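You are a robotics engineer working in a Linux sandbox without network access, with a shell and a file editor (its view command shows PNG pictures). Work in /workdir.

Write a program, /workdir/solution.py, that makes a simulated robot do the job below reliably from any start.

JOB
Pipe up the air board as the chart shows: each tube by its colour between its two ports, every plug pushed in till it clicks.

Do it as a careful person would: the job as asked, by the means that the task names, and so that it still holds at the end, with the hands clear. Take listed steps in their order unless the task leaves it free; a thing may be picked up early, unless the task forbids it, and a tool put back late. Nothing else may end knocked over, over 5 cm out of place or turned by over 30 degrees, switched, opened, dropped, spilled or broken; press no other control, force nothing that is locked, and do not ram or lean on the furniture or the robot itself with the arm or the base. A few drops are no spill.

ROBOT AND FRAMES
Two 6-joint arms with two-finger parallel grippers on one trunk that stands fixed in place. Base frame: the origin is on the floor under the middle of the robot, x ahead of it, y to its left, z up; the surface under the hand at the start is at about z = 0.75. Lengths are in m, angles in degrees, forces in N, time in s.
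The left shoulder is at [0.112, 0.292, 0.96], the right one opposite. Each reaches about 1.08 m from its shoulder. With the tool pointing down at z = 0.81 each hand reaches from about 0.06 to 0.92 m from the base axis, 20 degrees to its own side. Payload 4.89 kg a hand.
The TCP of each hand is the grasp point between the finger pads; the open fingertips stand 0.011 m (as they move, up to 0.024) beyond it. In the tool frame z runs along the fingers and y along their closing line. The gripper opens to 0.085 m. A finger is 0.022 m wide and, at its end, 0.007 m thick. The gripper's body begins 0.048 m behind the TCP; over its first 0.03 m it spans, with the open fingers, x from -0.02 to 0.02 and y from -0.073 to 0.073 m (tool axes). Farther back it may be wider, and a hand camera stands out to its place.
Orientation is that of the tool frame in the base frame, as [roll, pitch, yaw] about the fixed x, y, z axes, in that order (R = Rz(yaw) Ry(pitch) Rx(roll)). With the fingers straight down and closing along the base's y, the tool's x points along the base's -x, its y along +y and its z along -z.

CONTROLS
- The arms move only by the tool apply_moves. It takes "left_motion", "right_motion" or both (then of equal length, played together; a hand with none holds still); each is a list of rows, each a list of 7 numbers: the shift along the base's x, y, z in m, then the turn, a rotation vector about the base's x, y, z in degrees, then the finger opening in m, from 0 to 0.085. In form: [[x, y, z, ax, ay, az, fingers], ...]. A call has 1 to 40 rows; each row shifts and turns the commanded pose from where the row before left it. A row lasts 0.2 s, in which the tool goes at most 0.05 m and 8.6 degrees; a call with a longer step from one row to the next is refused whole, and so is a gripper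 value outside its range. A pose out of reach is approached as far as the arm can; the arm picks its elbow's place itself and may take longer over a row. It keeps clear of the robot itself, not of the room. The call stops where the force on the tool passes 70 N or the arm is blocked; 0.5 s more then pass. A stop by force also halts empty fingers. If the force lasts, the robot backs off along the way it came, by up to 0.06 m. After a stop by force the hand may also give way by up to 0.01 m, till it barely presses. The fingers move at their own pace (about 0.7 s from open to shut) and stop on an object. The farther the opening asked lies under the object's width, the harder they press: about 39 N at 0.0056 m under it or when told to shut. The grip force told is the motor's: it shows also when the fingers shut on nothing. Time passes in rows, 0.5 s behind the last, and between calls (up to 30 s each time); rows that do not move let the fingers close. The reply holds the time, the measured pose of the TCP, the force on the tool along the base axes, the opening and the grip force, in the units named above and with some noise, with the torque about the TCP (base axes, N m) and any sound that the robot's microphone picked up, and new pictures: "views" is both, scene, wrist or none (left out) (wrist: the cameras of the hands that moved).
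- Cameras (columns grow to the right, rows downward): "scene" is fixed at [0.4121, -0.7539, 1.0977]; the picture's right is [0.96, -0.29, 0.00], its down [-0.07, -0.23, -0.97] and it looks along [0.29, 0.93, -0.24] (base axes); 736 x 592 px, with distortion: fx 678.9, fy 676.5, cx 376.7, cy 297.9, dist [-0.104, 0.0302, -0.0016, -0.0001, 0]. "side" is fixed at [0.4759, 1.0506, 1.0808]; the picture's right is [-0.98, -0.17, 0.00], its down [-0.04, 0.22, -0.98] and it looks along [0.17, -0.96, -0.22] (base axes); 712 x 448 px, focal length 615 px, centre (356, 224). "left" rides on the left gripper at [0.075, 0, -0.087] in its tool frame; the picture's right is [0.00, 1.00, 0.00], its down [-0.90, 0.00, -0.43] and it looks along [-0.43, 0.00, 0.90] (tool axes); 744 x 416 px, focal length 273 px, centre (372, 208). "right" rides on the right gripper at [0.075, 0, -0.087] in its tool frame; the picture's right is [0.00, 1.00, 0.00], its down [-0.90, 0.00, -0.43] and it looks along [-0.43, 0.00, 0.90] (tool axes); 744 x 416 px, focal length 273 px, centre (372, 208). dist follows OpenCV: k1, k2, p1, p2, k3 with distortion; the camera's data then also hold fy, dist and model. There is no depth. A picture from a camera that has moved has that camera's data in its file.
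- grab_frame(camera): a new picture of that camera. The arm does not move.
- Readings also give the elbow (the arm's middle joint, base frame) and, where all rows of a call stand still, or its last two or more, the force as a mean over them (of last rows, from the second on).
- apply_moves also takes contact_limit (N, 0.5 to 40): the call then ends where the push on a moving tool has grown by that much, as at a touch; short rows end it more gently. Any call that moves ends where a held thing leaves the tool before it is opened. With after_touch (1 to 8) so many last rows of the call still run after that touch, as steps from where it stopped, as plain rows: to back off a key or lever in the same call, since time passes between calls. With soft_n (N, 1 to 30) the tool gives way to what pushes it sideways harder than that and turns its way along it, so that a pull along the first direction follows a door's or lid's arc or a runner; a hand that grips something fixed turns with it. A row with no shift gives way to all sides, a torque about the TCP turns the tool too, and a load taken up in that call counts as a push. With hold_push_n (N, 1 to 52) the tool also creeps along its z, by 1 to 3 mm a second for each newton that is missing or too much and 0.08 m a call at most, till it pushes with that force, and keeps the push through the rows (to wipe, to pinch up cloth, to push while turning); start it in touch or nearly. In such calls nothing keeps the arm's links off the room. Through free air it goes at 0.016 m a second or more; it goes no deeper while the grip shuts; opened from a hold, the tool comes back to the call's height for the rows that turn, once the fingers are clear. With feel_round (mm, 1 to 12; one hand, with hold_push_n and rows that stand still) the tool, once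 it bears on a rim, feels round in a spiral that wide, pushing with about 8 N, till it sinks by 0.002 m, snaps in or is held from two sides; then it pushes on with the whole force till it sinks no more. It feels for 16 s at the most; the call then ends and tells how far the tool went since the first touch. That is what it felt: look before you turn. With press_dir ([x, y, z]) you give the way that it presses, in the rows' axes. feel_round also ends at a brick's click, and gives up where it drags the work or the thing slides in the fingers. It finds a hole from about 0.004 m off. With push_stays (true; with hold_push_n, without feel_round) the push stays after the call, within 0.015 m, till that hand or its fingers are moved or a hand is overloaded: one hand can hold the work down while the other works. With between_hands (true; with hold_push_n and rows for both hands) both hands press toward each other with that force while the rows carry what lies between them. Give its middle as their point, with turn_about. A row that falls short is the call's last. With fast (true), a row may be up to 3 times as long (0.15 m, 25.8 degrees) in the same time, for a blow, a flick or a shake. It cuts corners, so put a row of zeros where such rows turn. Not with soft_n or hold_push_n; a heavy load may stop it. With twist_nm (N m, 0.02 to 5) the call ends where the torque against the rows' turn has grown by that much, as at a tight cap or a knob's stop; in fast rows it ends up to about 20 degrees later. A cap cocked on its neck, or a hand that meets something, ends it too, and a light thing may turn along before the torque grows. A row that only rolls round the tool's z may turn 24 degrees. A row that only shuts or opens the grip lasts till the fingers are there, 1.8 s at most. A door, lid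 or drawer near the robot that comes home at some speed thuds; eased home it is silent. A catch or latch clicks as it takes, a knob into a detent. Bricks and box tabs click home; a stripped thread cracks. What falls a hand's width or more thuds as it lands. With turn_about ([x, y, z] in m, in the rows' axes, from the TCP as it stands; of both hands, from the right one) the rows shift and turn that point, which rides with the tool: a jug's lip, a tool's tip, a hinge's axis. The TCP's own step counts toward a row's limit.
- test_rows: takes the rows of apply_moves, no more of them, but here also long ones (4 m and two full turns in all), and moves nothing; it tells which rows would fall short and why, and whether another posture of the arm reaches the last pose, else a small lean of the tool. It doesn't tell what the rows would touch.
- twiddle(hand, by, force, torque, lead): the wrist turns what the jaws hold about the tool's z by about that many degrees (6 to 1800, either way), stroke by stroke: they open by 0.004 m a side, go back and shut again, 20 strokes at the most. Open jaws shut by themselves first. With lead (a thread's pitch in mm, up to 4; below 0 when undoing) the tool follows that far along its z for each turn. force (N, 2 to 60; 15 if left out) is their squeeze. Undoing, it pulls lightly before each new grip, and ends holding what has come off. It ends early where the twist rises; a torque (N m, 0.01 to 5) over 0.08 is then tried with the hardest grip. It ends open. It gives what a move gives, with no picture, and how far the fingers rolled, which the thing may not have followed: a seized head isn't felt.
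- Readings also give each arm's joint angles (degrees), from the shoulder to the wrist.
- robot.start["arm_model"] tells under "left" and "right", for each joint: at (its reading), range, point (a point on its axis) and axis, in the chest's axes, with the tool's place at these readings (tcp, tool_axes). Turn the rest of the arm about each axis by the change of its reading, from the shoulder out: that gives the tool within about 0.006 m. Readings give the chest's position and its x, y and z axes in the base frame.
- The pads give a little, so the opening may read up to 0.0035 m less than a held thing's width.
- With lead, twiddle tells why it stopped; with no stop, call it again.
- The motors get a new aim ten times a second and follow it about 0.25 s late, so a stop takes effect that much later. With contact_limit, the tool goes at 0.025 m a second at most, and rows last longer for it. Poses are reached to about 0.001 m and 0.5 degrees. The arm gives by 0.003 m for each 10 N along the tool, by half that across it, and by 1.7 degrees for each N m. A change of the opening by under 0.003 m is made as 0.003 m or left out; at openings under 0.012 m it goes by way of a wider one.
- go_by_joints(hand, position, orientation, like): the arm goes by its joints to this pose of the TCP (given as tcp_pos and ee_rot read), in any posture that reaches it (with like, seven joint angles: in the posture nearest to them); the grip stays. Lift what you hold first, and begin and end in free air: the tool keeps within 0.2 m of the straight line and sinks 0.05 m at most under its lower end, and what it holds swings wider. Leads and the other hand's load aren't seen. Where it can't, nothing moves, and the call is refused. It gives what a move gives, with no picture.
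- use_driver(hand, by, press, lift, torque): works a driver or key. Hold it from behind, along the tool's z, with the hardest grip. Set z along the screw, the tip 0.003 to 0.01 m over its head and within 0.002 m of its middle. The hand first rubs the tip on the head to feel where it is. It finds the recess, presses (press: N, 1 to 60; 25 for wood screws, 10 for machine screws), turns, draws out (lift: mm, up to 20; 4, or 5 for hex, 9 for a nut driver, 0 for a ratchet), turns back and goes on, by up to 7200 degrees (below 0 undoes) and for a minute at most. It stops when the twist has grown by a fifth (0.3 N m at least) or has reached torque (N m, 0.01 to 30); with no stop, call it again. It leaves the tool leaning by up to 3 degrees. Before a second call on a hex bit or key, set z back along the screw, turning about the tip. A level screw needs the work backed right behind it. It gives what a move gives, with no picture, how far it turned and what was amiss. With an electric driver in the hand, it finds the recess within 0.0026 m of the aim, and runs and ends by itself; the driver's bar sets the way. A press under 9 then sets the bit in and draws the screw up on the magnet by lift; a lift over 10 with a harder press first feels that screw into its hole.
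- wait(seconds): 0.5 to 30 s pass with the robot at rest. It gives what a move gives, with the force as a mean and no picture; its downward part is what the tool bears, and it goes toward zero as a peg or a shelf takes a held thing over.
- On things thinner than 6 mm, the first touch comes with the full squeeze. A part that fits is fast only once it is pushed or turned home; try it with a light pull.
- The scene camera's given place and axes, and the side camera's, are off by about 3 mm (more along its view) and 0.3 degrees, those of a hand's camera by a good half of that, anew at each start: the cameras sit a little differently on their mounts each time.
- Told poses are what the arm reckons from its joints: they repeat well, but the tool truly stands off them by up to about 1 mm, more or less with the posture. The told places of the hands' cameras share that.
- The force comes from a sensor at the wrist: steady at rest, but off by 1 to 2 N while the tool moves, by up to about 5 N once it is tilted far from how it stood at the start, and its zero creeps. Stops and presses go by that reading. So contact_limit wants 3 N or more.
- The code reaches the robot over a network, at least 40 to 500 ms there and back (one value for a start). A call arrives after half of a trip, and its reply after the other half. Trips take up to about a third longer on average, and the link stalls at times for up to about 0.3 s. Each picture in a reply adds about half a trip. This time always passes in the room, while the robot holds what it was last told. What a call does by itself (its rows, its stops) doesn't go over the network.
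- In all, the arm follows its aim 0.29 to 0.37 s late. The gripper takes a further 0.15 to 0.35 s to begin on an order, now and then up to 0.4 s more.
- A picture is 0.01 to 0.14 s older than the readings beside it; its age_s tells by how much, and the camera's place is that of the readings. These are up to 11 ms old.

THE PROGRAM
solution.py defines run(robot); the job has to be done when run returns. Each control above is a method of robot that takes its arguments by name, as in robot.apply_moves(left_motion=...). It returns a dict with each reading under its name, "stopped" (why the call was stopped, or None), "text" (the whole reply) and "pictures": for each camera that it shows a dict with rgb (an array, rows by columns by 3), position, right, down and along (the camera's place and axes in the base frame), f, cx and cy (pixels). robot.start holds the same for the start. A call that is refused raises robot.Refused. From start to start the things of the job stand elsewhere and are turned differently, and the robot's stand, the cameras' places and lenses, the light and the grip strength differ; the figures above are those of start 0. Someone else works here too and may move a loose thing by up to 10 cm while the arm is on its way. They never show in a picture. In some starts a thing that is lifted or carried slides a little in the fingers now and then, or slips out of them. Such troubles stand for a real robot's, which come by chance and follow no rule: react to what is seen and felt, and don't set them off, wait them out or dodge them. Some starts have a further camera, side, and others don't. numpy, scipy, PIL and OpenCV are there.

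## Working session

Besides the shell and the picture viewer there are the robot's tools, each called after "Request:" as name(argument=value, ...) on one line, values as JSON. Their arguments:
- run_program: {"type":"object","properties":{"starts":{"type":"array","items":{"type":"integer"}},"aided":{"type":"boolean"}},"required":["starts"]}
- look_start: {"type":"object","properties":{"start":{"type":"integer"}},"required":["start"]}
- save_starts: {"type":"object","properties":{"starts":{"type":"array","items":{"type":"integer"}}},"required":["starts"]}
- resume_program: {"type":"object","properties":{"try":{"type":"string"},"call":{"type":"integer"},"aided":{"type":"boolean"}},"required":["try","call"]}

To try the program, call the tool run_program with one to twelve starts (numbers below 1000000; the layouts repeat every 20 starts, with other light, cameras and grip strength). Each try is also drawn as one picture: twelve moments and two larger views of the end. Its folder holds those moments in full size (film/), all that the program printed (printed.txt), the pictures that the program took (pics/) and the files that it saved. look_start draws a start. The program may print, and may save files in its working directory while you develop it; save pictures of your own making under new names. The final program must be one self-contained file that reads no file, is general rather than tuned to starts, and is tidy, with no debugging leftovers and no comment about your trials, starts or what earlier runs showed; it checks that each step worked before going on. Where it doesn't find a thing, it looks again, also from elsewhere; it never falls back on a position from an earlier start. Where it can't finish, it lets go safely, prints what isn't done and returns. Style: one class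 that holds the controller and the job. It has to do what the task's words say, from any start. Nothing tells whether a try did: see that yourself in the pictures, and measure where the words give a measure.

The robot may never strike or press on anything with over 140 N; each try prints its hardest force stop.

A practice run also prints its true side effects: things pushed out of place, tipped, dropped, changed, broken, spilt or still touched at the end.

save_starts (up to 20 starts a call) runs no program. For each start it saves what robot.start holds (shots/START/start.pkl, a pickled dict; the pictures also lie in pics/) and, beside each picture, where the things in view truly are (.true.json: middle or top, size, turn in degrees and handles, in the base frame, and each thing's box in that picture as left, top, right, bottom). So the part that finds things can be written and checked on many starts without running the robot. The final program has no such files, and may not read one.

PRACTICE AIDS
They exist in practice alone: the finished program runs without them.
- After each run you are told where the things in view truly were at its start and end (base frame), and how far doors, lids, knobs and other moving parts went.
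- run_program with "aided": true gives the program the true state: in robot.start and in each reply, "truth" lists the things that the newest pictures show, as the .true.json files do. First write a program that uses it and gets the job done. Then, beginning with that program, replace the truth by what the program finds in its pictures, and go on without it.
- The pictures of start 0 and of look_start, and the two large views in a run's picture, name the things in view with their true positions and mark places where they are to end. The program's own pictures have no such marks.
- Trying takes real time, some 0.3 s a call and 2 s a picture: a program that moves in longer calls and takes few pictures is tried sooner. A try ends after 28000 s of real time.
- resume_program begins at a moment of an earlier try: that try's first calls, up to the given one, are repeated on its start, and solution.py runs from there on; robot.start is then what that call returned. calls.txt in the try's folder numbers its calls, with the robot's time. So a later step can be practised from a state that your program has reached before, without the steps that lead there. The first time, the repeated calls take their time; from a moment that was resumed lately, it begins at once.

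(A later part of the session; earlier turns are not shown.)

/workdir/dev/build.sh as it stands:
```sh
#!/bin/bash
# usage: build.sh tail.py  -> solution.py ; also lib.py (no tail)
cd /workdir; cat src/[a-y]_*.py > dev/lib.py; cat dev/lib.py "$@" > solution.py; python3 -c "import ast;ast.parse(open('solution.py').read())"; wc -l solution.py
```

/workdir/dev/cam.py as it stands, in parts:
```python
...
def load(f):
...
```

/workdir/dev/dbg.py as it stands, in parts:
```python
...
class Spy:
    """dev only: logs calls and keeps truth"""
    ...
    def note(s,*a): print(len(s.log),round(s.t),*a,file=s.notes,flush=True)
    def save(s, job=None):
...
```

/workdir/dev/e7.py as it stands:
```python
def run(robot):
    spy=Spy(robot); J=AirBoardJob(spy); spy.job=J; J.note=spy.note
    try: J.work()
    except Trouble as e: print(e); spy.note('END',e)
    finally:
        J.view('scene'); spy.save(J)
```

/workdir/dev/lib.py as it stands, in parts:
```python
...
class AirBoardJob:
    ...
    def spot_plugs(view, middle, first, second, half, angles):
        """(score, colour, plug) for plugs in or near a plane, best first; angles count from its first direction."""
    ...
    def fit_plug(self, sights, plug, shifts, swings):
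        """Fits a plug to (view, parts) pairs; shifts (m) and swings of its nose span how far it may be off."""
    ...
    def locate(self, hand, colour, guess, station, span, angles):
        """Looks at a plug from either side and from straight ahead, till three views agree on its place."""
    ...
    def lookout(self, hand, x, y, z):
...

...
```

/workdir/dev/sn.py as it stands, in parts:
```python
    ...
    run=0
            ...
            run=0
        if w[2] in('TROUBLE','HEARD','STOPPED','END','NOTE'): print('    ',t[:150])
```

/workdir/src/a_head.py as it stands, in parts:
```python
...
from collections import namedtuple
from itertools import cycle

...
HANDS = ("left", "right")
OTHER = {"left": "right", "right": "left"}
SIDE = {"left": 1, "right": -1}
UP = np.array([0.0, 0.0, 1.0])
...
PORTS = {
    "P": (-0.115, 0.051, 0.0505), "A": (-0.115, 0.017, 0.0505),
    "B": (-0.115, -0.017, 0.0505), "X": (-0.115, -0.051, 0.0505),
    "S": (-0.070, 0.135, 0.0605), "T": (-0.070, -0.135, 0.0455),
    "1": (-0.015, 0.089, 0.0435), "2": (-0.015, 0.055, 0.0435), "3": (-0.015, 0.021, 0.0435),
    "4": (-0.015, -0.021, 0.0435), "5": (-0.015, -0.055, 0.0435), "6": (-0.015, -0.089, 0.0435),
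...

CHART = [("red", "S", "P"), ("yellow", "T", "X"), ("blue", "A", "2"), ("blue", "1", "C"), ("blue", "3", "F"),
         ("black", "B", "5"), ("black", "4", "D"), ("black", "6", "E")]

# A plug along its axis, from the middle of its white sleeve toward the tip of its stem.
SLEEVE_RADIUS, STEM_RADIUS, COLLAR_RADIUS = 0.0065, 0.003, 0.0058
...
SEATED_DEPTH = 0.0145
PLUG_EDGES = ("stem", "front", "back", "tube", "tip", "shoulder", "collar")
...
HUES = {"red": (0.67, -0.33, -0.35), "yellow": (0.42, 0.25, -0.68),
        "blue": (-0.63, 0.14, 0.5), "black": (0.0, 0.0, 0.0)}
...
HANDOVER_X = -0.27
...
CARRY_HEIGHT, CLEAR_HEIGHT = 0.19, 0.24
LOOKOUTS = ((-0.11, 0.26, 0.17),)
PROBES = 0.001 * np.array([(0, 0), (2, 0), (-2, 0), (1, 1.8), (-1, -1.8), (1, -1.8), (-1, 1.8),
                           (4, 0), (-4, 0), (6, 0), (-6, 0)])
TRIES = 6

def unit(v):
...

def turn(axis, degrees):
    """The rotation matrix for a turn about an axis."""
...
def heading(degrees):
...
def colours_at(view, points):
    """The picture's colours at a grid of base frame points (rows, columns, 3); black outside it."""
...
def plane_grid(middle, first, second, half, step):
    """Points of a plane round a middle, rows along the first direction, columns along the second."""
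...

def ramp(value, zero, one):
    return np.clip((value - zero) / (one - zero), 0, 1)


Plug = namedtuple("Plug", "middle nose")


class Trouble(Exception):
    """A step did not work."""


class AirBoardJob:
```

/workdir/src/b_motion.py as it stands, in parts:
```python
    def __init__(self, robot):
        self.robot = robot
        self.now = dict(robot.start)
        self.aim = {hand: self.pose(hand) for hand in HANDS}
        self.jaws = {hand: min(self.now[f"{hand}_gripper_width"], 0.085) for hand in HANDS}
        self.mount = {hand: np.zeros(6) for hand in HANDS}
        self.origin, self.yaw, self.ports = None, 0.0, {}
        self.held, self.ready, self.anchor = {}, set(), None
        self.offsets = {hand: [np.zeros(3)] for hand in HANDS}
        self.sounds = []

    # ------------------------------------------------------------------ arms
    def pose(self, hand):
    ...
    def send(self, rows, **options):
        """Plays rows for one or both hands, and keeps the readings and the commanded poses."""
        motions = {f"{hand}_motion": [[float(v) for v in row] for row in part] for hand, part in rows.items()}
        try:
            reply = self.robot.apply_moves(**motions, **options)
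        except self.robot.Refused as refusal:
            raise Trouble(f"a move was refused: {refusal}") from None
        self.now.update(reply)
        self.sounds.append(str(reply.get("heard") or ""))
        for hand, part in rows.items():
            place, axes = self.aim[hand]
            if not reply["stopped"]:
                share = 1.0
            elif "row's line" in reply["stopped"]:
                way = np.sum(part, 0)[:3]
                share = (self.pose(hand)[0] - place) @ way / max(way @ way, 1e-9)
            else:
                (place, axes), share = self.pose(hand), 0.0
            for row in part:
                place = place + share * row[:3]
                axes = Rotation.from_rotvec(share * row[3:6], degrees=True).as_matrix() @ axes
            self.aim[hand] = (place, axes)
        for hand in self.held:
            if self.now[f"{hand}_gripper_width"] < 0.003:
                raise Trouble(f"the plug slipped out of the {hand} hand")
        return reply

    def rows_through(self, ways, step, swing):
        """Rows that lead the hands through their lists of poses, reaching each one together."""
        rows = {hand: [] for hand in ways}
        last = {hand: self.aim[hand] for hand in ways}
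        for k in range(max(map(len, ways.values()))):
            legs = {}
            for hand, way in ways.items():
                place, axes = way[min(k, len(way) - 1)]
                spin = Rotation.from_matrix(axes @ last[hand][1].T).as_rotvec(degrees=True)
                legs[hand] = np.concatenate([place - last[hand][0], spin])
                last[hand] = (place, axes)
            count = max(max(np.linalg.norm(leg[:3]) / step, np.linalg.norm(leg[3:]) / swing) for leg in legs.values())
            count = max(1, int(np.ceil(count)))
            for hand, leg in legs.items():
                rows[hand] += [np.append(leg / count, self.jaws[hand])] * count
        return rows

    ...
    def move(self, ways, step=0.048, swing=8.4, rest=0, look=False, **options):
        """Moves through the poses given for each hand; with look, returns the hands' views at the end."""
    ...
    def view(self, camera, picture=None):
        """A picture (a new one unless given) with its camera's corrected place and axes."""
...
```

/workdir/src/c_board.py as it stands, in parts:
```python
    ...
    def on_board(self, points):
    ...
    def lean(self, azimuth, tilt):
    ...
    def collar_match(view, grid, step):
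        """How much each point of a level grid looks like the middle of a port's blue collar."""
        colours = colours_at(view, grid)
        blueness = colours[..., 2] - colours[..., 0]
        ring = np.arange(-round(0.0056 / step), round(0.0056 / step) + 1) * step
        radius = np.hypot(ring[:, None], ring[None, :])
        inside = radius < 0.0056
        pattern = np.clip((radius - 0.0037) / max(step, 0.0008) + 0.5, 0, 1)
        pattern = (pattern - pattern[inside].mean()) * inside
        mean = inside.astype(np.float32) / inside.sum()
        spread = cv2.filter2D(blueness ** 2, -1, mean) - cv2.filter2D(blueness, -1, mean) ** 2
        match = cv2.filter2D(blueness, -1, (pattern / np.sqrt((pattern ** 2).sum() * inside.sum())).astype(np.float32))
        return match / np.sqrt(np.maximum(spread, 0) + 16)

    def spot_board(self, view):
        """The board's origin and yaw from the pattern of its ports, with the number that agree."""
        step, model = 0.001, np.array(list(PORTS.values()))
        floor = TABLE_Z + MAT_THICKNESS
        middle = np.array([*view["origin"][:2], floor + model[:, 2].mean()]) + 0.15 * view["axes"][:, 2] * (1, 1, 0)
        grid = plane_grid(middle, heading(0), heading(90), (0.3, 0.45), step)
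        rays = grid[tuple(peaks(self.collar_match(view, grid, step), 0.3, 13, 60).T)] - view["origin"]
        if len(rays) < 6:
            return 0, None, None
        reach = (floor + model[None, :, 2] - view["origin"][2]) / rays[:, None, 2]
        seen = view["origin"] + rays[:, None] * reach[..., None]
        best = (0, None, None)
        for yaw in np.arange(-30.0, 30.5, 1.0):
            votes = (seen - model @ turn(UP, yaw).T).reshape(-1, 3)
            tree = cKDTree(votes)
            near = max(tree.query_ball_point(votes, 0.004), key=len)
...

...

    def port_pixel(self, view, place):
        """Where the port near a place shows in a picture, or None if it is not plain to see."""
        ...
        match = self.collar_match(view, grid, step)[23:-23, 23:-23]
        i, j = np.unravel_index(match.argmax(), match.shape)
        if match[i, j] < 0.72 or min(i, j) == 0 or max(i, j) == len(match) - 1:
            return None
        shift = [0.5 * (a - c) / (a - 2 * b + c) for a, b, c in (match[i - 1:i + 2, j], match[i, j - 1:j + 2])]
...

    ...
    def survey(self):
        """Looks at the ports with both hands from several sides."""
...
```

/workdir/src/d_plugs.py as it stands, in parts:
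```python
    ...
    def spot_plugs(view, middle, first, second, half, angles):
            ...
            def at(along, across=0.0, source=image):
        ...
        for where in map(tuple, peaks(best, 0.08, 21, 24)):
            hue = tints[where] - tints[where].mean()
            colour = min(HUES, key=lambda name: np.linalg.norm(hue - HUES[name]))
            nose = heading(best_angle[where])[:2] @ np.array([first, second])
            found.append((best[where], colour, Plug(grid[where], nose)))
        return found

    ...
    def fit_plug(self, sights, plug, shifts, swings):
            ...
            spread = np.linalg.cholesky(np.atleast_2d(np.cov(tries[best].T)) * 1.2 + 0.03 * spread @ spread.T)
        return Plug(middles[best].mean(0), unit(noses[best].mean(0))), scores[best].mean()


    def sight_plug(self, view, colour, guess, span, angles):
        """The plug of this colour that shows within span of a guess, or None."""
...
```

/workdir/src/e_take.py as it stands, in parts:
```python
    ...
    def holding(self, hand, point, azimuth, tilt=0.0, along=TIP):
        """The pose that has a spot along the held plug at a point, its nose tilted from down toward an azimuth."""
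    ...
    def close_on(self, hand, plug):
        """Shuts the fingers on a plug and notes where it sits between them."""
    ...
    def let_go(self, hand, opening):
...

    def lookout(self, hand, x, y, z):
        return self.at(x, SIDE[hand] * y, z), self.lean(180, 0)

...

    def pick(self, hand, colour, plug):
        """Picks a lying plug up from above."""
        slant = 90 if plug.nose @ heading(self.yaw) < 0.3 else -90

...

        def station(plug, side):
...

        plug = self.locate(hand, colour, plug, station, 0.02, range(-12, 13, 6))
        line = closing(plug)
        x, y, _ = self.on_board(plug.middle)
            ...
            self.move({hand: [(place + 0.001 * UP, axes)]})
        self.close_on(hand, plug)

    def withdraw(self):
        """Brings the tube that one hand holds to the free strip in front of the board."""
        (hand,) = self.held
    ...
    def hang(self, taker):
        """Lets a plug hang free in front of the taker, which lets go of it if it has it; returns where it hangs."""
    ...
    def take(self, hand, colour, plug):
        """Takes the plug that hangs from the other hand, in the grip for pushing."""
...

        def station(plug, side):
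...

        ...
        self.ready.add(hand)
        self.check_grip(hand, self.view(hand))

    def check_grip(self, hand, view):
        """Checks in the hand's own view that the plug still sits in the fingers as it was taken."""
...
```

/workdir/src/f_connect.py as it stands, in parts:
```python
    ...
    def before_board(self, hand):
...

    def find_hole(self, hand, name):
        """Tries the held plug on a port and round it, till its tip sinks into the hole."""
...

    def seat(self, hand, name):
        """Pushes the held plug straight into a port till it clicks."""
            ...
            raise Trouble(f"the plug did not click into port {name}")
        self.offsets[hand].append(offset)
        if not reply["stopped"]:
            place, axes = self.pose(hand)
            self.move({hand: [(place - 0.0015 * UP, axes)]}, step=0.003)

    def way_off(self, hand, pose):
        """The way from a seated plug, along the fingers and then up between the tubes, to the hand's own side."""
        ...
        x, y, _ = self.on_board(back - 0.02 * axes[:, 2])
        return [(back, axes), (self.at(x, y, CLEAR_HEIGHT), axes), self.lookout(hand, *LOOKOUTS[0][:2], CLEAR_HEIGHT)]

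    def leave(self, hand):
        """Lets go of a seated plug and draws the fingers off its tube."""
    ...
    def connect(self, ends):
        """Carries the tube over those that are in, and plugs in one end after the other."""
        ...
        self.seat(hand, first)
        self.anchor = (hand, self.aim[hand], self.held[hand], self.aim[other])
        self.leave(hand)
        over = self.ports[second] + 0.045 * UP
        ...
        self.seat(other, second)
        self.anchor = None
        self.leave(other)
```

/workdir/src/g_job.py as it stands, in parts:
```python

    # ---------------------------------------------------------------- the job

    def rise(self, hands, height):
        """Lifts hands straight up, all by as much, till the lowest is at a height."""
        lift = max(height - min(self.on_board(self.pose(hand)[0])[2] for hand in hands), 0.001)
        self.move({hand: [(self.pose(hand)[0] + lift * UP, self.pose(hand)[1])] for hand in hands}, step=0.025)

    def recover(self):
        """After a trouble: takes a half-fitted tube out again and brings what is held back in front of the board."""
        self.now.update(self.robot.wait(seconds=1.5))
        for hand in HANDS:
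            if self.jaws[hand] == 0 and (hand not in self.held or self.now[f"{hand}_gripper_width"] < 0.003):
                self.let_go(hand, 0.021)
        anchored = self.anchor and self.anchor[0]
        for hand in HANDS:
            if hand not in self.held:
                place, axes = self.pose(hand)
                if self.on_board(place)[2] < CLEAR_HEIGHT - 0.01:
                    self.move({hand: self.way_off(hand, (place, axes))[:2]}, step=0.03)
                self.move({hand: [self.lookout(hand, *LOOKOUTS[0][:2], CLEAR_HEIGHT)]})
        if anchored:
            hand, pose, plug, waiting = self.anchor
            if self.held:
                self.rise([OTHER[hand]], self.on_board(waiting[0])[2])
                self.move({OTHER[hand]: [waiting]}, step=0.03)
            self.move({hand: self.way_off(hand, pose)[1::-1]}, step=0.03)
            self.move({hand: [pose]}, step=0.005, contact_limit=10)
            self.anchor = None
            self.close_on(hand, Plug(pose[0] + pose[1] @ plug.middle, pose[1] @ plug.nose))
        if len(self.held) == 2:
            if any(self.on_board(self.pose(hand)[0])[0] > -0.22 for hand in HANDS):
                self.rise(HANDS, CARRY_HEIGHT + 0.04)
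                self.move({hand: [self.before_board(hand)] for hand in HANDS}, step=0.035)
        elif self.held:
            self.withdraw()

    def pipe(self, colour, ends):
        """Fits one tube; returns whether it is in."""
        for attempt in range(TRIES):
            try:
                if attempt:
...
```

View /workdir/v/a.png

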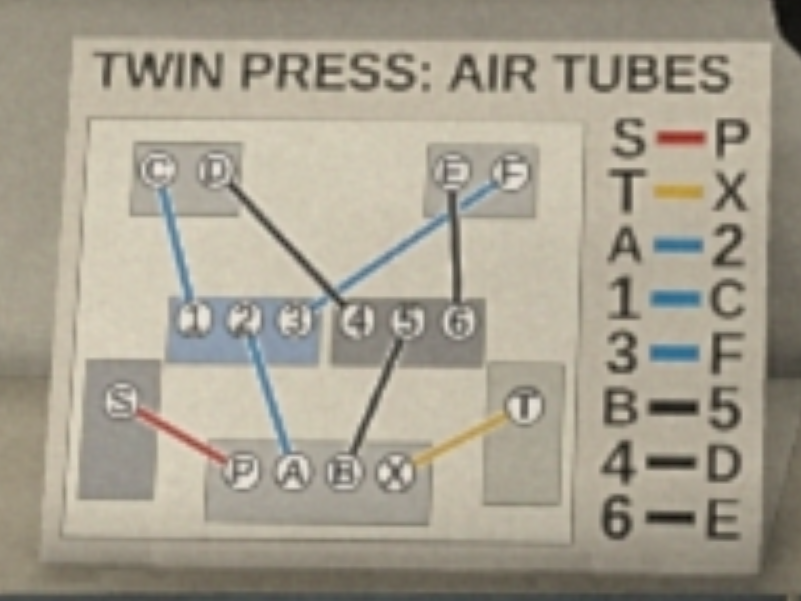

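```bash
cd /workdir && python3 - <<'E'
import re
p='src/a_head.py'; s=open(p).read()
s=s.replace('''CHART = [("red", "S", "P"), ("yellow", "T", "X"), ("blue", "A", "2"), ("blue", "1", "C"), ("blue", "3", "F"),
         ("black", "B", "5"), ("black", "4", "D"), ("black", "6", "E")]
''','''# The chart leans behind the board; its diagram is a plan of the board with a ring for each port.
CHART_FOOT, CHART_TOP = (0.2, 0.0, -0.0065), (0.315, 0.0, 0.2285)
''')
s=s.replace("from itertools import cycle","from itertools import combinations, cycle, product")
s=s.replace('''def ramp(value, zero, one):
    return np.clip((value - zero) / (one - zero), 0, 1)
''','''def ramp(value, zero, one):
    return np.clip((value - zero) / (one - zero), 0, 1)


def colour_name(tint):
    """The tube colour nearest to a tint: the logarithms of red, green and blue over those of white."""
    return min(HUES, key=lambda name: np.linalg.norm(tint - tint.mean() - HUES[name]))


def likeness(image, pattern, inside, noise):
    """For each pixel, the correlation of the image round it with a pattern, within a mask."""
    pattern = (pattern - pattern[inside].mean()) * inside
    mean = inside.astype(np.float32) / inside.sum()
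    spread = cv2.filter2D(image ** 2, -1, mean) - cv2.filter2D(image, -1, mean) ** 2
    match = cv2.filter2D(image, -1, (pattern / np.sqrt((pattern ** 2).sum() * inside.sum())).astype(np.float32))
    return match / np.sqrt(np.maximum(spread, 0) + noise ** 2)


def radii(reach, step):
    """The distances from the middle of a square of pixels."""
    steps = np.arange(-round(reach / step), round(reach / step) + 1) * step
    return np.hypot(steps[:, None], steps[None, :])
''')
open(p,'w').write(s)
p='src/c_board.py'; s=open(p).read()
a=s.index("        blueness = colours[..., 2]"); b=s.index("    def spot_board")
s=s[:a]+'''        radius = radii(0.0056, step)
        pattern = np.clip((radius - 0.0037) / max(step, 0.0008) + 0.5, 0, 1)
        return likeness(colours[..., 2] - colours[..., 0], pattern, radius < 0.0056, 4)

'''+s[b:]
open(p,'w').write(s)
p='src/d_plugs.py'; s=open(p).read()
s=s.replace('''            hue = tints[where] - tints[where].mean()
            colour = min(HUES, key=lambda name: np.linalg.norm(hue - HUES[name]))
''','').replace("found.append((best[where], colour, Plug","found.append((best[where], colour_name(tints[where]), Plug")
s=s.replace("scores[best].mean()\n\n\n","scores[best].mean()\n\n")
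open(p,'w').write(s)
E
cat > src/c_chart.py <<'E'

    # ------------------------------------------------------------- the chart

    @staticmethod
    def diagram_rings(image):
        """The pixel (row, column) of each port's ring in an upright picture of the chart, 1 mm to the pixel."""
        radius = radii(11, 1)
        pattern = np.exp(-(radius - 7) ** 2 / 3) - np.exp(-(radius - 9.5) ** 2 / 3) - 0.5 * (radius < 4.5)
        match = likeness(image.mean(-1), pattern, radius < 11.5, 0.04)
        wide = cv2.dilate(match, np.ones((5, 5)))
        plan = -1000 * np.array(list(PORTS.values()))[:, :2]
        best = (-np.inf, None)
        for scale, angle in product(np.arange(0.62, 0.9, 0.015), range(-6, 7, 2)):
            steps = np.round(scale * plan @ turn(UP, angle)[:2, :2]).astype(int)
            steps -= steps.min(0)
            rows, columns = wide.shape - steps.max(0)
            total = sum(wide[i:i + rows, j:j + columns] for i, j in steps)
            if total.max() > best[0]:
                best = (total.max(), steps + np.unravel_index(total.argmax(), total.shape))
        rings = best[1]
        padded, basis = np.pad(match, 4), np.column_stack([plan, np.ones(len(plan))])
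        for _ in range(2):
            found = [(i - 4, j - 4) + np.array(divmod(padded[i:i + 9, j:j + 9].argmax(), 9))
                     for i, j in np.clip(np.round(rings).astype(int), 0, np.array(match.shape) - 1)]
            rings = basis @ np.linalg.lstsq(basis, np.array(found), rcond=None)[0]
        return rings

    def read_diagram(self, view):
        """The (colour, port, port) of each line that plainly shows on the chart in a view."""
        foot, top = self.at(*CHART_FOOT), self.at(*CHART_TOP)
        grid = plane_grid((foot + top) / 2, unit(foot - top), heading(self.yaw - 90), (0.16, 0.24), 0.001)
        image = np.log(colours_at(view, grid) + 10)
        rings = self.diagram_rings(image)
        (low, left), (high, right) = rings.min(0).astype(int), rings.max(0).astype(int)
        paper = np.percentile(image[max(low, 0):high, max(left, 0):right], 75, axis=(0, 1))
        lines = []
        for (a, start), (b, end) in combinations(zip(PORTS, rings), 2):
            points = np.linspace(start, end, int(np.linalg.norm(end - start)))
            points = points[np.linalg.norm(points[:, None] - rings, axis=-1).min(1) > 11.5]
            if len(points) < 12:
                continue
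            across = unit(end - start)[::-1] * (1, -1)
            strips = (points + np.array([0, -5.5, 5.5])[:, None, None] * across).astype(np.float32)
            line, *sides = cv2.remap(image, strips[..., 1], strips[..., 0], cv2.INTER_LINEAR)
            contrast = np.min([np.linalg.norm(line - side, axis=-1) for side in sides], 0)
            lines.append((np.percentile(contrast, 30), colour_name(np.median(line, 0) - paper), a, b))
        self.note("lines", [(round(float(c), 2), n, a + b) for c, n, a, b in sorted(lines, reverse=True)[:10]])  # dev
        return {line[1:] for line in lines if line[0] > 0.35}

    def read_chart(self):
        """Reads the chart till two views agree on one line for every port."""
        readings = []
        for x, y, z, tilt in ((0.0, 0.12, 0.26, 52), (0.05, 0.12, 0.22, 60), (-0.08, 0.14, 0.3, 50), (0.0, 0.2, 0.2, 60)):
            views = self.move({hand: [self.lookout(hand, x, y, z, tilt)] for hand in HANDS}, look=True)
            for links in map(self.read_diagram, views.values()):
                if links in readings and sorted(name for _, *ends in links for name in ends) == sorted(PORTS):
                    return links
                readings.append(links)
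        raise Trouble("the chart could not be read")
E
dev/build.sh dev/dbg.py dev/e7.py; cd dev; cat > t18.py <<'E'
from rl import *
j=json.load(open('../runs/003_start1/pics/009_right.json'))
rgb=cv2.imread('../runs/003_start1/pics/009_right.png')[:,:,::-1]
v=dict(j,origin=np.array(j['position']),axes=np.stack([j['right'],j['down'],j['along']],1),image=rgb.astype(np.float32))
J=AirBoardJob.__new__(AirBoardJob); J.origin=np.array([.625,.01,.7585]); J.yaw=0; J.note=print
t=time.time(); print(J.read_diagram(v), time.time()-t)
foot, top = J.at(*CHART_FOOT), J.at(*CHART_TOP)
grid = plane_grid((foot + top) / 2, unit(foot - top), heading(J.yaw - 90), (0.16, 0.24), 0.001)
im=colours_at(v,grid); R=J.diagram_rings(np.log(im+10)); im=cv2.resize(im[:,:,::-1].astype(np.uint8),None,fx=1.5,fy=1.5)
for i,j in R: cv2.circle(im,(int(j*1.5+.75),int(i*1.5+.75)),14,(255,0,255),1)
cv2.imwrite('../v/a.png',im)
E
python3 t18.py
```

```text
918 solution.py
lines [(1.37, 'black', '4D'), (1.35, 'black', '6E'), (1.2, 'black', 'B5'), (0.66, 'black', 'PS'), (0.58, 'black', '1C'), (0.55, 'black', 'A2'), (0.46, 'black', '3F'), (0.28, 'black', 'XT'), (0.05, 'black', 'BE'), (0.05, 'black', '14')]
{('black', '4', 'D'), ('black', '6', 'E'), ('black', 'A', '2'), ('black', 'B', '5'), ('black', '3', 'F'), ('black', 'P', 'S'), ('black', '1', 'C')} 0.08983230590820312
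```

View /workdir/v/a.png

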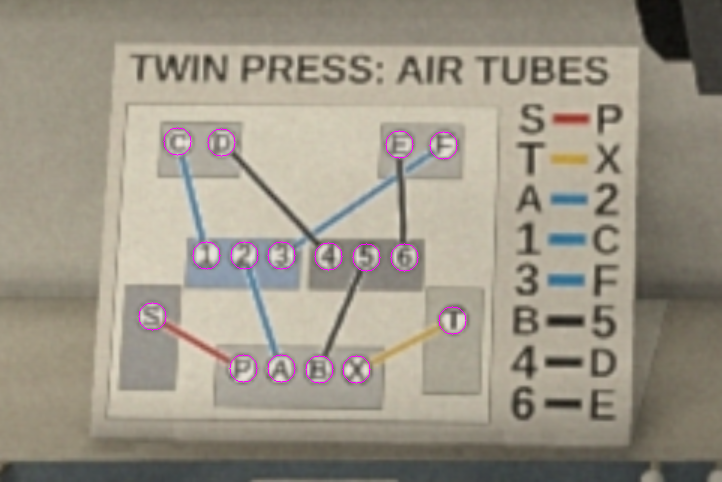

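```bash
cd /workdir && sed -i 's/lines.append((np.percentile(contrast, 30), colour_name(np.median(line, 0) - paper), a, b))/lines.append((np.percentile(contrast, 30), colour_name(2.5 * (np.median(line, 0) - paper)), a, b))\n            if lines[-1][0] > 0.15: self.note("tint", a + b, (lambda t: t - t.mean())(np.median(line, 0) - paper))  # dev/; s/line\[0\] > 0.35/line[0] > 0.18/' src/c_chart.py && dev/build.sh dev/dbg.py dev/e7.py; cd dev; python3 t18.py
```

```text
919 solution.py
tint PS [ 0.2588 -0.1232 -0.1356]
tint A2 [-0.2184  0.0124  0.206 ]
tint B5 [ 0.0136  0.0118 -0.0253]
tint XT [ 0.158   0.0622 -0.2202]
tint 1C [-0.215   0.0107  0.2043]
tint 3F [-0.1791  0.0034  0.1757]
tint 4D [ 0.0152 -0.0013 -0.0139]
tint 6E [ 0.0027  0.0024 -0.0051]
lines [(1.37, 'black', '4D'), (1.35, 'black', '6E'), (1.2, 'black', 'B5'), (0.66, 'red', 'PS'), (0.58, 'blue', '1C'), (0.55, 'blue', 'A2'), (0.46, 'blue', '3F'), (0.28, 'yellow', 'XT'), (0.05, 'black', 'BE'), (0.05, 'black', '14')]
{('red', 'P', 'S'), ('blue', '3', 'F'), ('black', '4', 'D'), ('blue', 'A', '2'), ('black', '6', 'E'), ('black', 'B', '5'), ('blue', '1', 'C'), ('yellow', 'X', 'T')} 0.07749772071838379
```

```bash
cd /workdir && python3 - <<'E'
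def sub(p,a,b,cnt=1):
    s=open(p).read(); assert a in s,(p,a); open(p,'w').write(s.replace(a,b) if cnt==0 else s.replace(a,b,cnt))
def between(p,a,b,new):
    s=open(p).read(); i=s.index(a); j=s.index(b,i) if b else len(s); open(p,'w').write(s[:i]+new+s[j:])
sub('src/a_head.py','LOOKOUTS = ((-0.11, 0.26, 0.17),)','LOOKOUTS = ((-0.11, 0.26, 0.17), (-0.27, 0.12, 0.17), (-0.28, 0.34, 0.17), (0.11, 0.28, 0.17))')
sub('src/a_head.py','TRIES = 6','TROUBLES_ALLOWED = 20')
sub('src/a_head.py','''Plug = namedtuple("Plug", "middle nose")
''','''Plug = namedtuple("Plug", "middle nose")
Seat = namedtuple("Seat", "hand pose plug")
''')
p='src/b_motion.py'
sub(p,'''        self.held, self.ready, self.anchor = {}, set(), None
''','''        self.links, self.seated = [], {}
        self.held, self.ready = {}, set()
        self.lost, self.mistaken = None, []
''')
sub(p,'''        for hand in self.held:
            if self.now[f"{hand}_gripper_width"] < 0.003:
                raise Trouble(f"the plug slipped out of the {hand} hand")
        return reply
''','''        self.check_grips()
        return reply

    def check_grips(self):
        for hand in list(self.held):
            width = self.now[f"{hand}_gripper_width"]
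            if width < 0.003:
                self.lost = self.pose(hand)[0]
                del self.held[hand]
            if hand not in self.held or (width < 0.009 and hand in self.ready):
                self.ready.discard(hand)
                raise Trouble(f"the plug slipped in the {hand} hand")
''')
p='src/c_board.py'
sub(p,'''    def port_pixel(''','''    def port_pixel(''')
sub(p,'''        i, j = np.unravel_index(match.argmax(), match.shape)
''','''        i, j = np.unravel_index(match.argmax(), match.shape)
        self.last_match = match[i, j]  # dev
''')
p='src/e_take.py'
between(p,'    def lookout(','    def pick(','''    def lookout(self, hand, x, y, z, tilt=0):
        return self.at(x, SIDE[hand] * y, z), self.lean(180, tilt)

    def home(self, hand):
        return self.lookout(hand, *LOOKOUTS[0][:2], CLEAR_HEIGHT)

    def loose_plugs(self, view, colour, middle):
        """(merit, plug) for the plugs of a colour that lie round a point, clear of the board's blocks."""
        found = []
        spots = self.spot_plugs(view, middle, heading(0), heading(90), (0.14, 0.2), range(0, 360, 10))
        for score, _, plug in [spot for spot in spots if spot[1] == colour][:6]:
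            x, y, _ = self.on_board(plug.middle)
            if (abs(y) < 0.18 and -0.165 < x < 0.12) or any(np.linalg.norm(plug.middle - place) < 0.015 for place in self.mistaken):
                continue
            across = np.cross(plug.nose, UP)
            plug, match = self.fit_plug([(view, PLUG_EDGES)], plug, [0.001 * across, 0.001 * plug.nose], 0.06 * across)
            self.note("cand", colour, self.on_board(plug.middle) * 1000, round(score, 2), round(match, 2))  # dev
            found.append((score * match, plug))
        return found

    def find_tube(self, colour):
        """A loose plug of this colour; the search begins where a tube was last lost."""
        self.jaws.update({hand: 0.023 for hand in HANDS})
        places = list(LOOKOUTS)
        if self.lost is not None:
            x, y, _ = self.on_board(self.lost)
            places.sort(key=lambda place: np.hypot(place[0] - x, place[1] - abs(y)))
        found = []
        for x, y, z in places:
            views = self.move({hand: [self.lookout(hand, x, y, z)] for hand in HANDS}, look=True)
            for hand, view in views.items():
                found += self.loose_plugs(view, colour, self.at(x - 0.03, SIDE[hand] * y, SLEEVE_RADIUS))
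            if any(merit > 0.7 for merit, _ in found):
                break
        if not found:
            self.mistaken.clear()
            raise Trouble(f"no loose {colour} tube was found")
        return max(found, key=lambda spot: spot[0])[1]

''')
sub(p,'''    def pick(self, hand, colour, plug):
        """Picks a lying plug up from above."""
''','''    def pick(self, colour, plug):
        """Picks a lying plug up from above, with the hand on its side."""
        hand = "left" if self.on_board(plug.middle)[1] > 0 else "right"
''')
sub(p,'''        plug = self.locate(hand, colour, plug, station, 0.02, range(-12, 13, 6))
''','''        self.move({hand: [station(plug, 1)], OTHER[hand]: [self.home(OTHER[hand])]})
        self.mistaken.append(plug.middle)
        plug = self.locate(hand, colour, plug, station, 0.02, range(-12, 13, 6))
''')
sub(p,'''        self.close_on(hand, plug)

    def withdraw''','''        self.close_on(hand, plug)
        self.mistaken.pop()

    def withdraw''')
between(p,'        self.check_grip(hand, self.view(hand))',None,'''
    def lay_down(self):
        """Lays the held tube on the free strip in front of the board."""
        taker = min(HANDS, key=lambda hand: hand in self.held)
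        holder = OTHER[taker]
        self.hang(taker)
        self.move({taker: [self.home(taker)]})
        self.lost = self.at(HANDOVER_X, SIDE[holder] * 0.17, 0.015)
        self.move({holder: [self.holding(holder, self.lost, 180 - SIDE[holder] * 90, 75, 0)]}, step=0.015, swing=4)
        self.let_go(holder, 0.04)
        self.clear_hands()

    def gather(self, colour):
        """Goes on from whatever the hands hold, till each has a plug of one tube in the grip for pushing."""
        if not self.held:
            self.pick(colour, self.find_tube(colour))
            self.withdraw()
        while len(self.ready) < 2:
            taker = min(HANDS, key=lambda hand: (hand in self.held, hand in self.ready))
            self.take(taker, colour, self.hang(taker))
        self.lost = None
''')
p='src/f_connect.py'
between(p,'    def find_hole(','    def seat(','''    def probe(self, hand, spot, azimuth):
        """Lowers the held plug's tip on a spot till it touches, making up on the way for what the arm lags."""
        place, axes = self.aim[hand] = self.pose(hand)
        self.move({hand: [(place + 0.005 * UP, axes), self.holding(hand, spot + 0.012 * UP, azimuth)]}, step=0.02)
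        for height, options in ((0.005, dict(step=0.004)), (-0.009, dict(step=0.0015, contact_limit=12))):
            self.aim[hand] = self.pose(hand)
            self.move({hand: [self.holding(hand, spot + height * UP, azimuth)]}, **options)
        return self.tip(hand)

    def find_hole(self, hand, name):
        """Tries the held plug on a port and round it, till its tip sinks into the hole."""
        port, azimuth = self.ports[name], self.azimuth(name)
        for ahead, across in PROBES:
            spot = port + np.median(self.offsets[hand], 0) + turn(UP, azimuth + self.yaw) @ (ahead, across, 0)
            for _ in range(2):
                tip = self.probe(hand, spot, azimuth)
                self.note("probe", name, hand, (spot - port)[:2] * 1000, (tip - port) * 1000)  # dev
                if tip[2] < port[2] - 0.0045:
                    return
                if tip[2] > port[2] - 0.0015:
                    break
                # The hole's chamfer has led the tip part of the way.
                spot = spot + 1.5 * (tip - spot) * (1, 1, 0)
        self.ready.discard(hand)
        raise Trouble(f"the hole of port {name} was not found")

''')
sub(p,'''        self.offsets[hand].append(offset)
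''','''        self.offsets[hand].append(offset)
        self.seated[name] = Seat(hand, self.holding(hand, port + offset - SEATED_DEPTH * UP, self.azimuth(name)), self.held[hand])
''')
sub(p,"self.lookout(hand, *LOOKOUTS[0][:2], CLEAR_HEIGHT)]","self.home(hand)]")
sub(p,'''        self.anchor = (hand, self.aim[hand], self.held[hand], self.aim[other])
''','''        self.sounds.clear()
''')
sub(p,'''        self.anchor = None
        self.leave(other)
''','''        self.leave(other)
        if any("pop" in sound for sound in self.sounds):
            del self.seated[first]
            raise Trouble("a plug was heard coming out")
''')
open('src/g_job.py','w').write('''
    # ---------------------------------------------------------------- the job

    def clear_hands(self):
        """Opens the hands that hold nothing and sends them to their own sides."""
        for hand in HANDS:
            if hand not in self.held:
                if self.jaws[hand] == 0:
                    self.let_go(hand, 0.021)
                if self.on_board(self.pose(hand)[0])[2] < CLEAR_HEIGHT - 0.02:
                    self.move({hand: self.way_off(hand, self.pose(hand))[:2]}, step=0.03)
                self.move({hand: [self.home(hand)]})

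    def rise(self, hands, height):
        """Lifts hands straight up, all by as much, till the lowest is at a height."""
        lift = max(height - min(self.on_board(self.pose(hand)[0])[2] for hand in hands), 0.001)
        self.move({hand: [(self.pose(hand)[0] + lift * UP, self.pose(hand)[1])] for hand in hands}, step=0.025)

    def retake(self, name, ends):
        """Takes hold of a seated plug again, as the hand had it when it clicked."""
        hand, (place, axes), plug = self.seated[name]
        if self.held:
            other, _, waiting, facing = self.plan(ends)[1]
            self.rise([other], waiting[2] + 0.04)
            self.move({other: [self.holding(other, self.at(*waiting), facing)]}, step=0.03)
        self.jaws[hand] = 0.023
        self.move({hand: self.way_off(hand, (place, axes))[1::-1]}, step=0.03)
        self.aim[hand] = self.pose(hand)
        self.move({hand: [(place, axes)]}, step=0.005, contact_limit=10)
        self.close_on(hand, Plug(place + axes @ plug.middle, axes @ plug.nose))
        del self.seated[name]

    def bring_back(self):
        """Brings the tube that the hands hold to the front of the board."""
        if len(self.held) == 1:
            self.withdraw()
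        elif any(self.on_board(self.pose(hand)[0])[0] > -0.22 for hand in self.held):
            self.rise(HANDS, CARRY_HEIGHT + 0.04)
            self.move({hand: [self.before_board(hand)] for hand in HANDS}, step=0.035)

    def inspect(self):
        """Looks down on the board, and strikes off each plug whose port shows open."""
        views = self.move({hand: [self.lookout(hand, 0.0, 0.12, CLEAR_HEIGHT - 0.01)] for hand in HANDS}, look=True)
        self.note("inspect", *[f"{n}{'*' * (n in self.seated)}:" + "/".join((self.port_pixel(v, p), f"{self.last_match:.2f}")[1] for v in views.values()) for n, p in self.ports.items()])  # dev
        for name in list(self.seated):
            if any(self.port_pixel(view, self.ports[name]) is not None for view in views.values()):
                print(f"the plug has come out of port {name}")
                self.note("TROUBLE", "open", name)  # dev
                del self.seated[name]
        self.clear_hands()

    def open_links(self):
        return [link for link in self.links if not set(link[1:]) <= set(self.seated)]

    def fit_next(self, afresh):
        """Goes on with the first tube that is not in yet; a half-fitted one is taken out and fitted anew."""
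        colour, *ends = self.open_links()[0]
        self.note("==", colour, ends)  # dev
        for name in set(ends) & set(self.seated):
            self.retake(name, ends)
        self.bring_back()
        if afresh and self.held:
            self.lay_down()
        self.gather(colour)
        self.connect(ends)

    def pipe_up(self):
        """Fits the tubes, those at the back first, till the pictures show all of them in."""
        self.survey()
        self.links = sorted(self.read_chart(), key=lambda link: min((-PORTS[name][0], abs(PORTS[name][1]), name)
                                                                    for name in link[1:]))
        troubles = running = 0
        while troubles < TROUBLES_ALLOWED:
            try:
                self.clear_hands()
                if self.seated and not self.held:
                    self.inspect()
                if not self.open_links():
                    return
                self.fit_next(afresh=running % 4 == 3)
                running = 0
            except Trouble as trouble:
                print(trouble)
                self.note("TROUBLE", trouble)  # dev
                troubles, running = troubles + 1, running + 1
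                self.now.update(self.robot.wait(seconds=2))
                for hand in set(self.held) & set(self.seated[name].hand for name in self.seated): pass
        raise Trouble("too many steps failed")
''')
E
```

```text
(no output)
```

```bash
cd /workdir && cat > dev/ed.py <<'E'
def sub(p,a,b,cnt=1):
    p='/workdir/src/'+p
    s=open(p).read(); assert a in s,(p,a); open(p,'w').write(s.replace(a,b) if cnt==0 else s.replace(a,b,cnt))
def between(p,a,b,new):
    p='/workdir/src/'+p
    s=open(p).read(); i=s.index(a); j=s.index(b,i) if b else len(s); open(p,'w').write(s[:i]+new+s[j:])
E
cd dev; python3 - <<'E'
from ed import *
p='b_motion.py'
between(p,'        self.check_grips()','    def rows_through','''        slipped = self.slipped()
        if slipped:
            raise Trouble(f"the plug slipped in the {slipped[0]} hand")
        return reply

    def slipped(self):
        """Notes and returns the hands whose fingers have closed on less than they held."""
        hands = []
        for hand in list(self.held):
            width = self.now[f"{hand}_gripper_width"]
            if width < (0.009 if hand in self.ready else 0.003):
                hands.append(hand)
                self.ready.discard(hand)
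            if width < 0.003:
                self.lost = self.pose(hand)[0]
                del self.held[hand]
        return hands

''')
sub(p,'        self.sounds = []\n','        self.popped = False\n')
sub(p,'''        self.sounds.append(str(reply.get("heard") or ""))''','''        self.popped |= "pop" in str(reply.get("heard"))''')
p='f_connect.py'
sub(p,'        self.sounds.clear()\n','')
between(p,'        if any("pop"',None,'')
between(p,'        self.offsets[hand].append(offset)','    def way_off','''        if not reply["stopped"]:
            place, axes = self.pose(hand)
            self.move({hand: [(place - 0.0015 * UP, axes)]}, step=0.003)
        self.offsets[hand].append(offset)
        pose = self.holding(hand, port + offset - SEATED_DEPTH * UP, self.azimuth(name))
        self.seated[name] = Seat(hand, pose, self.held[hand])

''')
p='e_take.py'
sub(p,''' or any(np.linalg.norm(plug.middle - place) < 0.015 for place in self.mistaken):''',':')
sub(p,'if (abs(y) < 0.18 and -0.165 < x < 0.12):','if abs(y) < 0.18 and -0.165 < x < 0.12:')
sub(p,'''            found.append((score * match, plug))''','''            misses = sum(np.linalg.norm(plug.middle - place) < 0.015 for place in self.missed)
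            found.append((score * match * 0.6 ** misses, plug))''')
sub(p,'            self.mistaken.clear()\n','')
sub(p,'self.mistaken','self.missed',0); sub('b_motion.py','self.mistaken','self.missed',0)
p='g_job.py'
between(p,'        for name in list(self.seated):','    def open_links','''        out = [name for name in self.seated
               if any(self.port_pixel(view, self.ports[name]) is not None for view in views.values())]
        if self.popped and not out:
            out = list(self.seated)[-2:-1]
        self.popped = False
        for name in out:
            print(f"the plug has come out of port {name}")
            self.note("TROUBLE", "open", name)  # dev
            del self.seated[name]
        self.clear_hands()

''')
sub(p,'''        self.bring_back()
        if afresh''','''        self.bring_back()
        self.popped = False
        if afresh''')
between(p,'                for hand in set(self.held)',None,'''                self.slipped()
        raise Trouble("too many steps failed")

    def give_up(self):
        """Lays down what the hands hold, or else lets go of it, and clears the hands."""
        try:
            self.clear_hands()
            if self.held and not any(set(ends) & set(self.seated) for _, *ends in self.open_links()):
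                self.bring_back()
                self.lay_down()
        except Trouble as trouble:
            print(trouble)
        try:
            self.held.clear()
            self.clear_hands()
        except Trouble as trouble:
            print(trouble)

    def work(self):
        try:
            self.pipe_up()
            print("every tube is in")
        except Trouble as trouble:
            print(trouble)
            if self.links:
                self.give_up()
            undone = ", ".join(f"{colour} {a}-{b}" for colour, a, b in self.open_links())
            print(f"not done: {undone if self.links else 'any of the tubes'}")
''')
E
cat > e8.py <<'E'
FAULTS={0:['withdraw','hang','ready','carry','anchor','both','nohole','pull'],
        1:['anchor','pull','both','withdraw','nohole','carry','hang','ready'],
        2:['hang','nohole','withdraw','both','pull','anchor','withdraw','hang'],
        3:['carry','both','anchor','hang','withdraw','ready','lay','withdraw']}
def run(robot):
    spy=Spy(robot); J=AirBoardJob(spy); spy.job=J; J.note=spy.note
    seed=int(abs(robot.start['left_tcp_pos'][0]*1e4)+abs(robot.start['right_tcp_pos'][1]*1e4)); rnd=np.random.default_rng(seed)
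    plan=list(FAULTS[seed%4]); plan=list(np.roll(plan,seed//4%8)); spy.note('NOTE plan',seed,plan); armed=[]
    def due(kind):
        i=8-len(J.open_links())
        if i<8 and plan[i]==kind:
            plan[i]=None; spy.note('NOTE fault',kind); return True
    send0=J.send
    def send(rows,**o):
        if armed and all(h in rows for h in armed[0][0]):
            hands,fr=armed.pop(); rows=dict(rows); n=len(next(iter(rows.values()))); k=max(1,int(n*fr))
            J.held_=dict(J.held)
            first={h:p[:k]+[np.append(np.zeros(6),.03 if h in hands else J.jaws[h])]*1 for h,p in rows.items()}
            send0(first,**o) if False else None
            held=J.held; J.held={}
            send0({h:p[:k] for h,p in rows.items()})
            send0({h:[np.append(np.zeros(6),.04)]*8 for h in hands})
            J.held=held
            return send0({h:[np.append(np.zeros(6),0)]*8 for h in hands})
        return send0(rows,**o)
    J.send=send
    def wrap(name,f):
        g=getattr(J,name)
        setattr(J,name,lambda *a:f(g,*a))
    def withdraw(g):
        if due('withdraw'): armed.append((list(J.held),rnd.uniform(.15,1)))
        g()
    def hang(g,taker):
        if len(J.held)==1 and due('hang'): armed.append((list(J.held),rnd.uniform(.5,1)))
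        if len(J.held)==2 and due('ready'): armed.append(([OTHER[taker]],rnd.uniform(.1,.6)))
        return g(taker)
    def connect(g,ends):
        if due('carry'): armed.append(([HANDS[rnd.integers(2)]],rnd.uniform(.3,1)))
        if due('both'): armed.append((list(HANDS),rnd.uniform(.05,.25)))
        if due('lay'): J.lay_down(); raise Trouble('laid')
        g(ends)
    def seat(g,hand,name):
        second=len(J.held)==1
        if second and due('anchor'): armed.append(([hand],.5))
        if second and due('nohole'): J.ready.discard(hand); raise Trouble('fake no hole')
        pull=second and due('pull')
        g(hand,name)
        if pull:
            p,a=J.pose(hand); J.move({hand:[(p+.04*UP,a)]},step=.005)
    for n,f in dict(withdraw=withdraw,hang=hang,connect=connect,seat=seat).items(): wrap(n,f)
    try: J.work()
    finally:
        spy.note('END'); J.view('scene'); spy.save(J)
E
cd ..; sed -i 's/^        if w\[2\] in(/        if w[2] in(/; s/    g=np.array.*$//; s/,.grip kept min.,g\[:,0\].min() if len(g) else None//' dev/sn.py; dev/build.sh dev/dbg.py dev/e8.py; python3 -m pyflakes solution.py 2>/dev/null | head; cat src/g_job.py | sed -n 40,62p
```

```text
1078 solution.py

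    def inspect(self):
        """Looks down on the board, and strikes off each plug whose port shows open."""
        views = self.move({hand: [self.lookout(hand, 0.0, 0.12, CLEAR_HEIGHT - 0.01)] for hand in HANDS}, look=True)
        self.note("inspect", *[f"{n}{'*' * (n in self.seated)}:" + "/".join((self.port_pixel(v, p), f"{self.last_match:.2f}")[1] for v in views.values()) for n, p in self.ports.items()])  # dev
        out = [name for name in self.seated
               if any(self.port_pixel(view, self.ports[name]) is not None for view in views.values())]
        if self.popped and not out:
            out = list(self.seated)[-2:-1]
        self.popped = False
        for name in out:
            print(f"the plug has come out of port {name}")
            self.note("TROUBLE", "open", name)  # dev
            del self.seated[name]
        self.clear_hands()

    def open_links(self):
        return [link for link in self.links if not set(link[1:]) <= set(self.seated)]

    def fit_next(self, afresh):
        """Goes on with the first tube that is not in yet; a half-fitted one is taken out and fitted anew."""
        colour, *ends = self.open_links()[0]
        self.note("==", colour, ends)  # dev
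```

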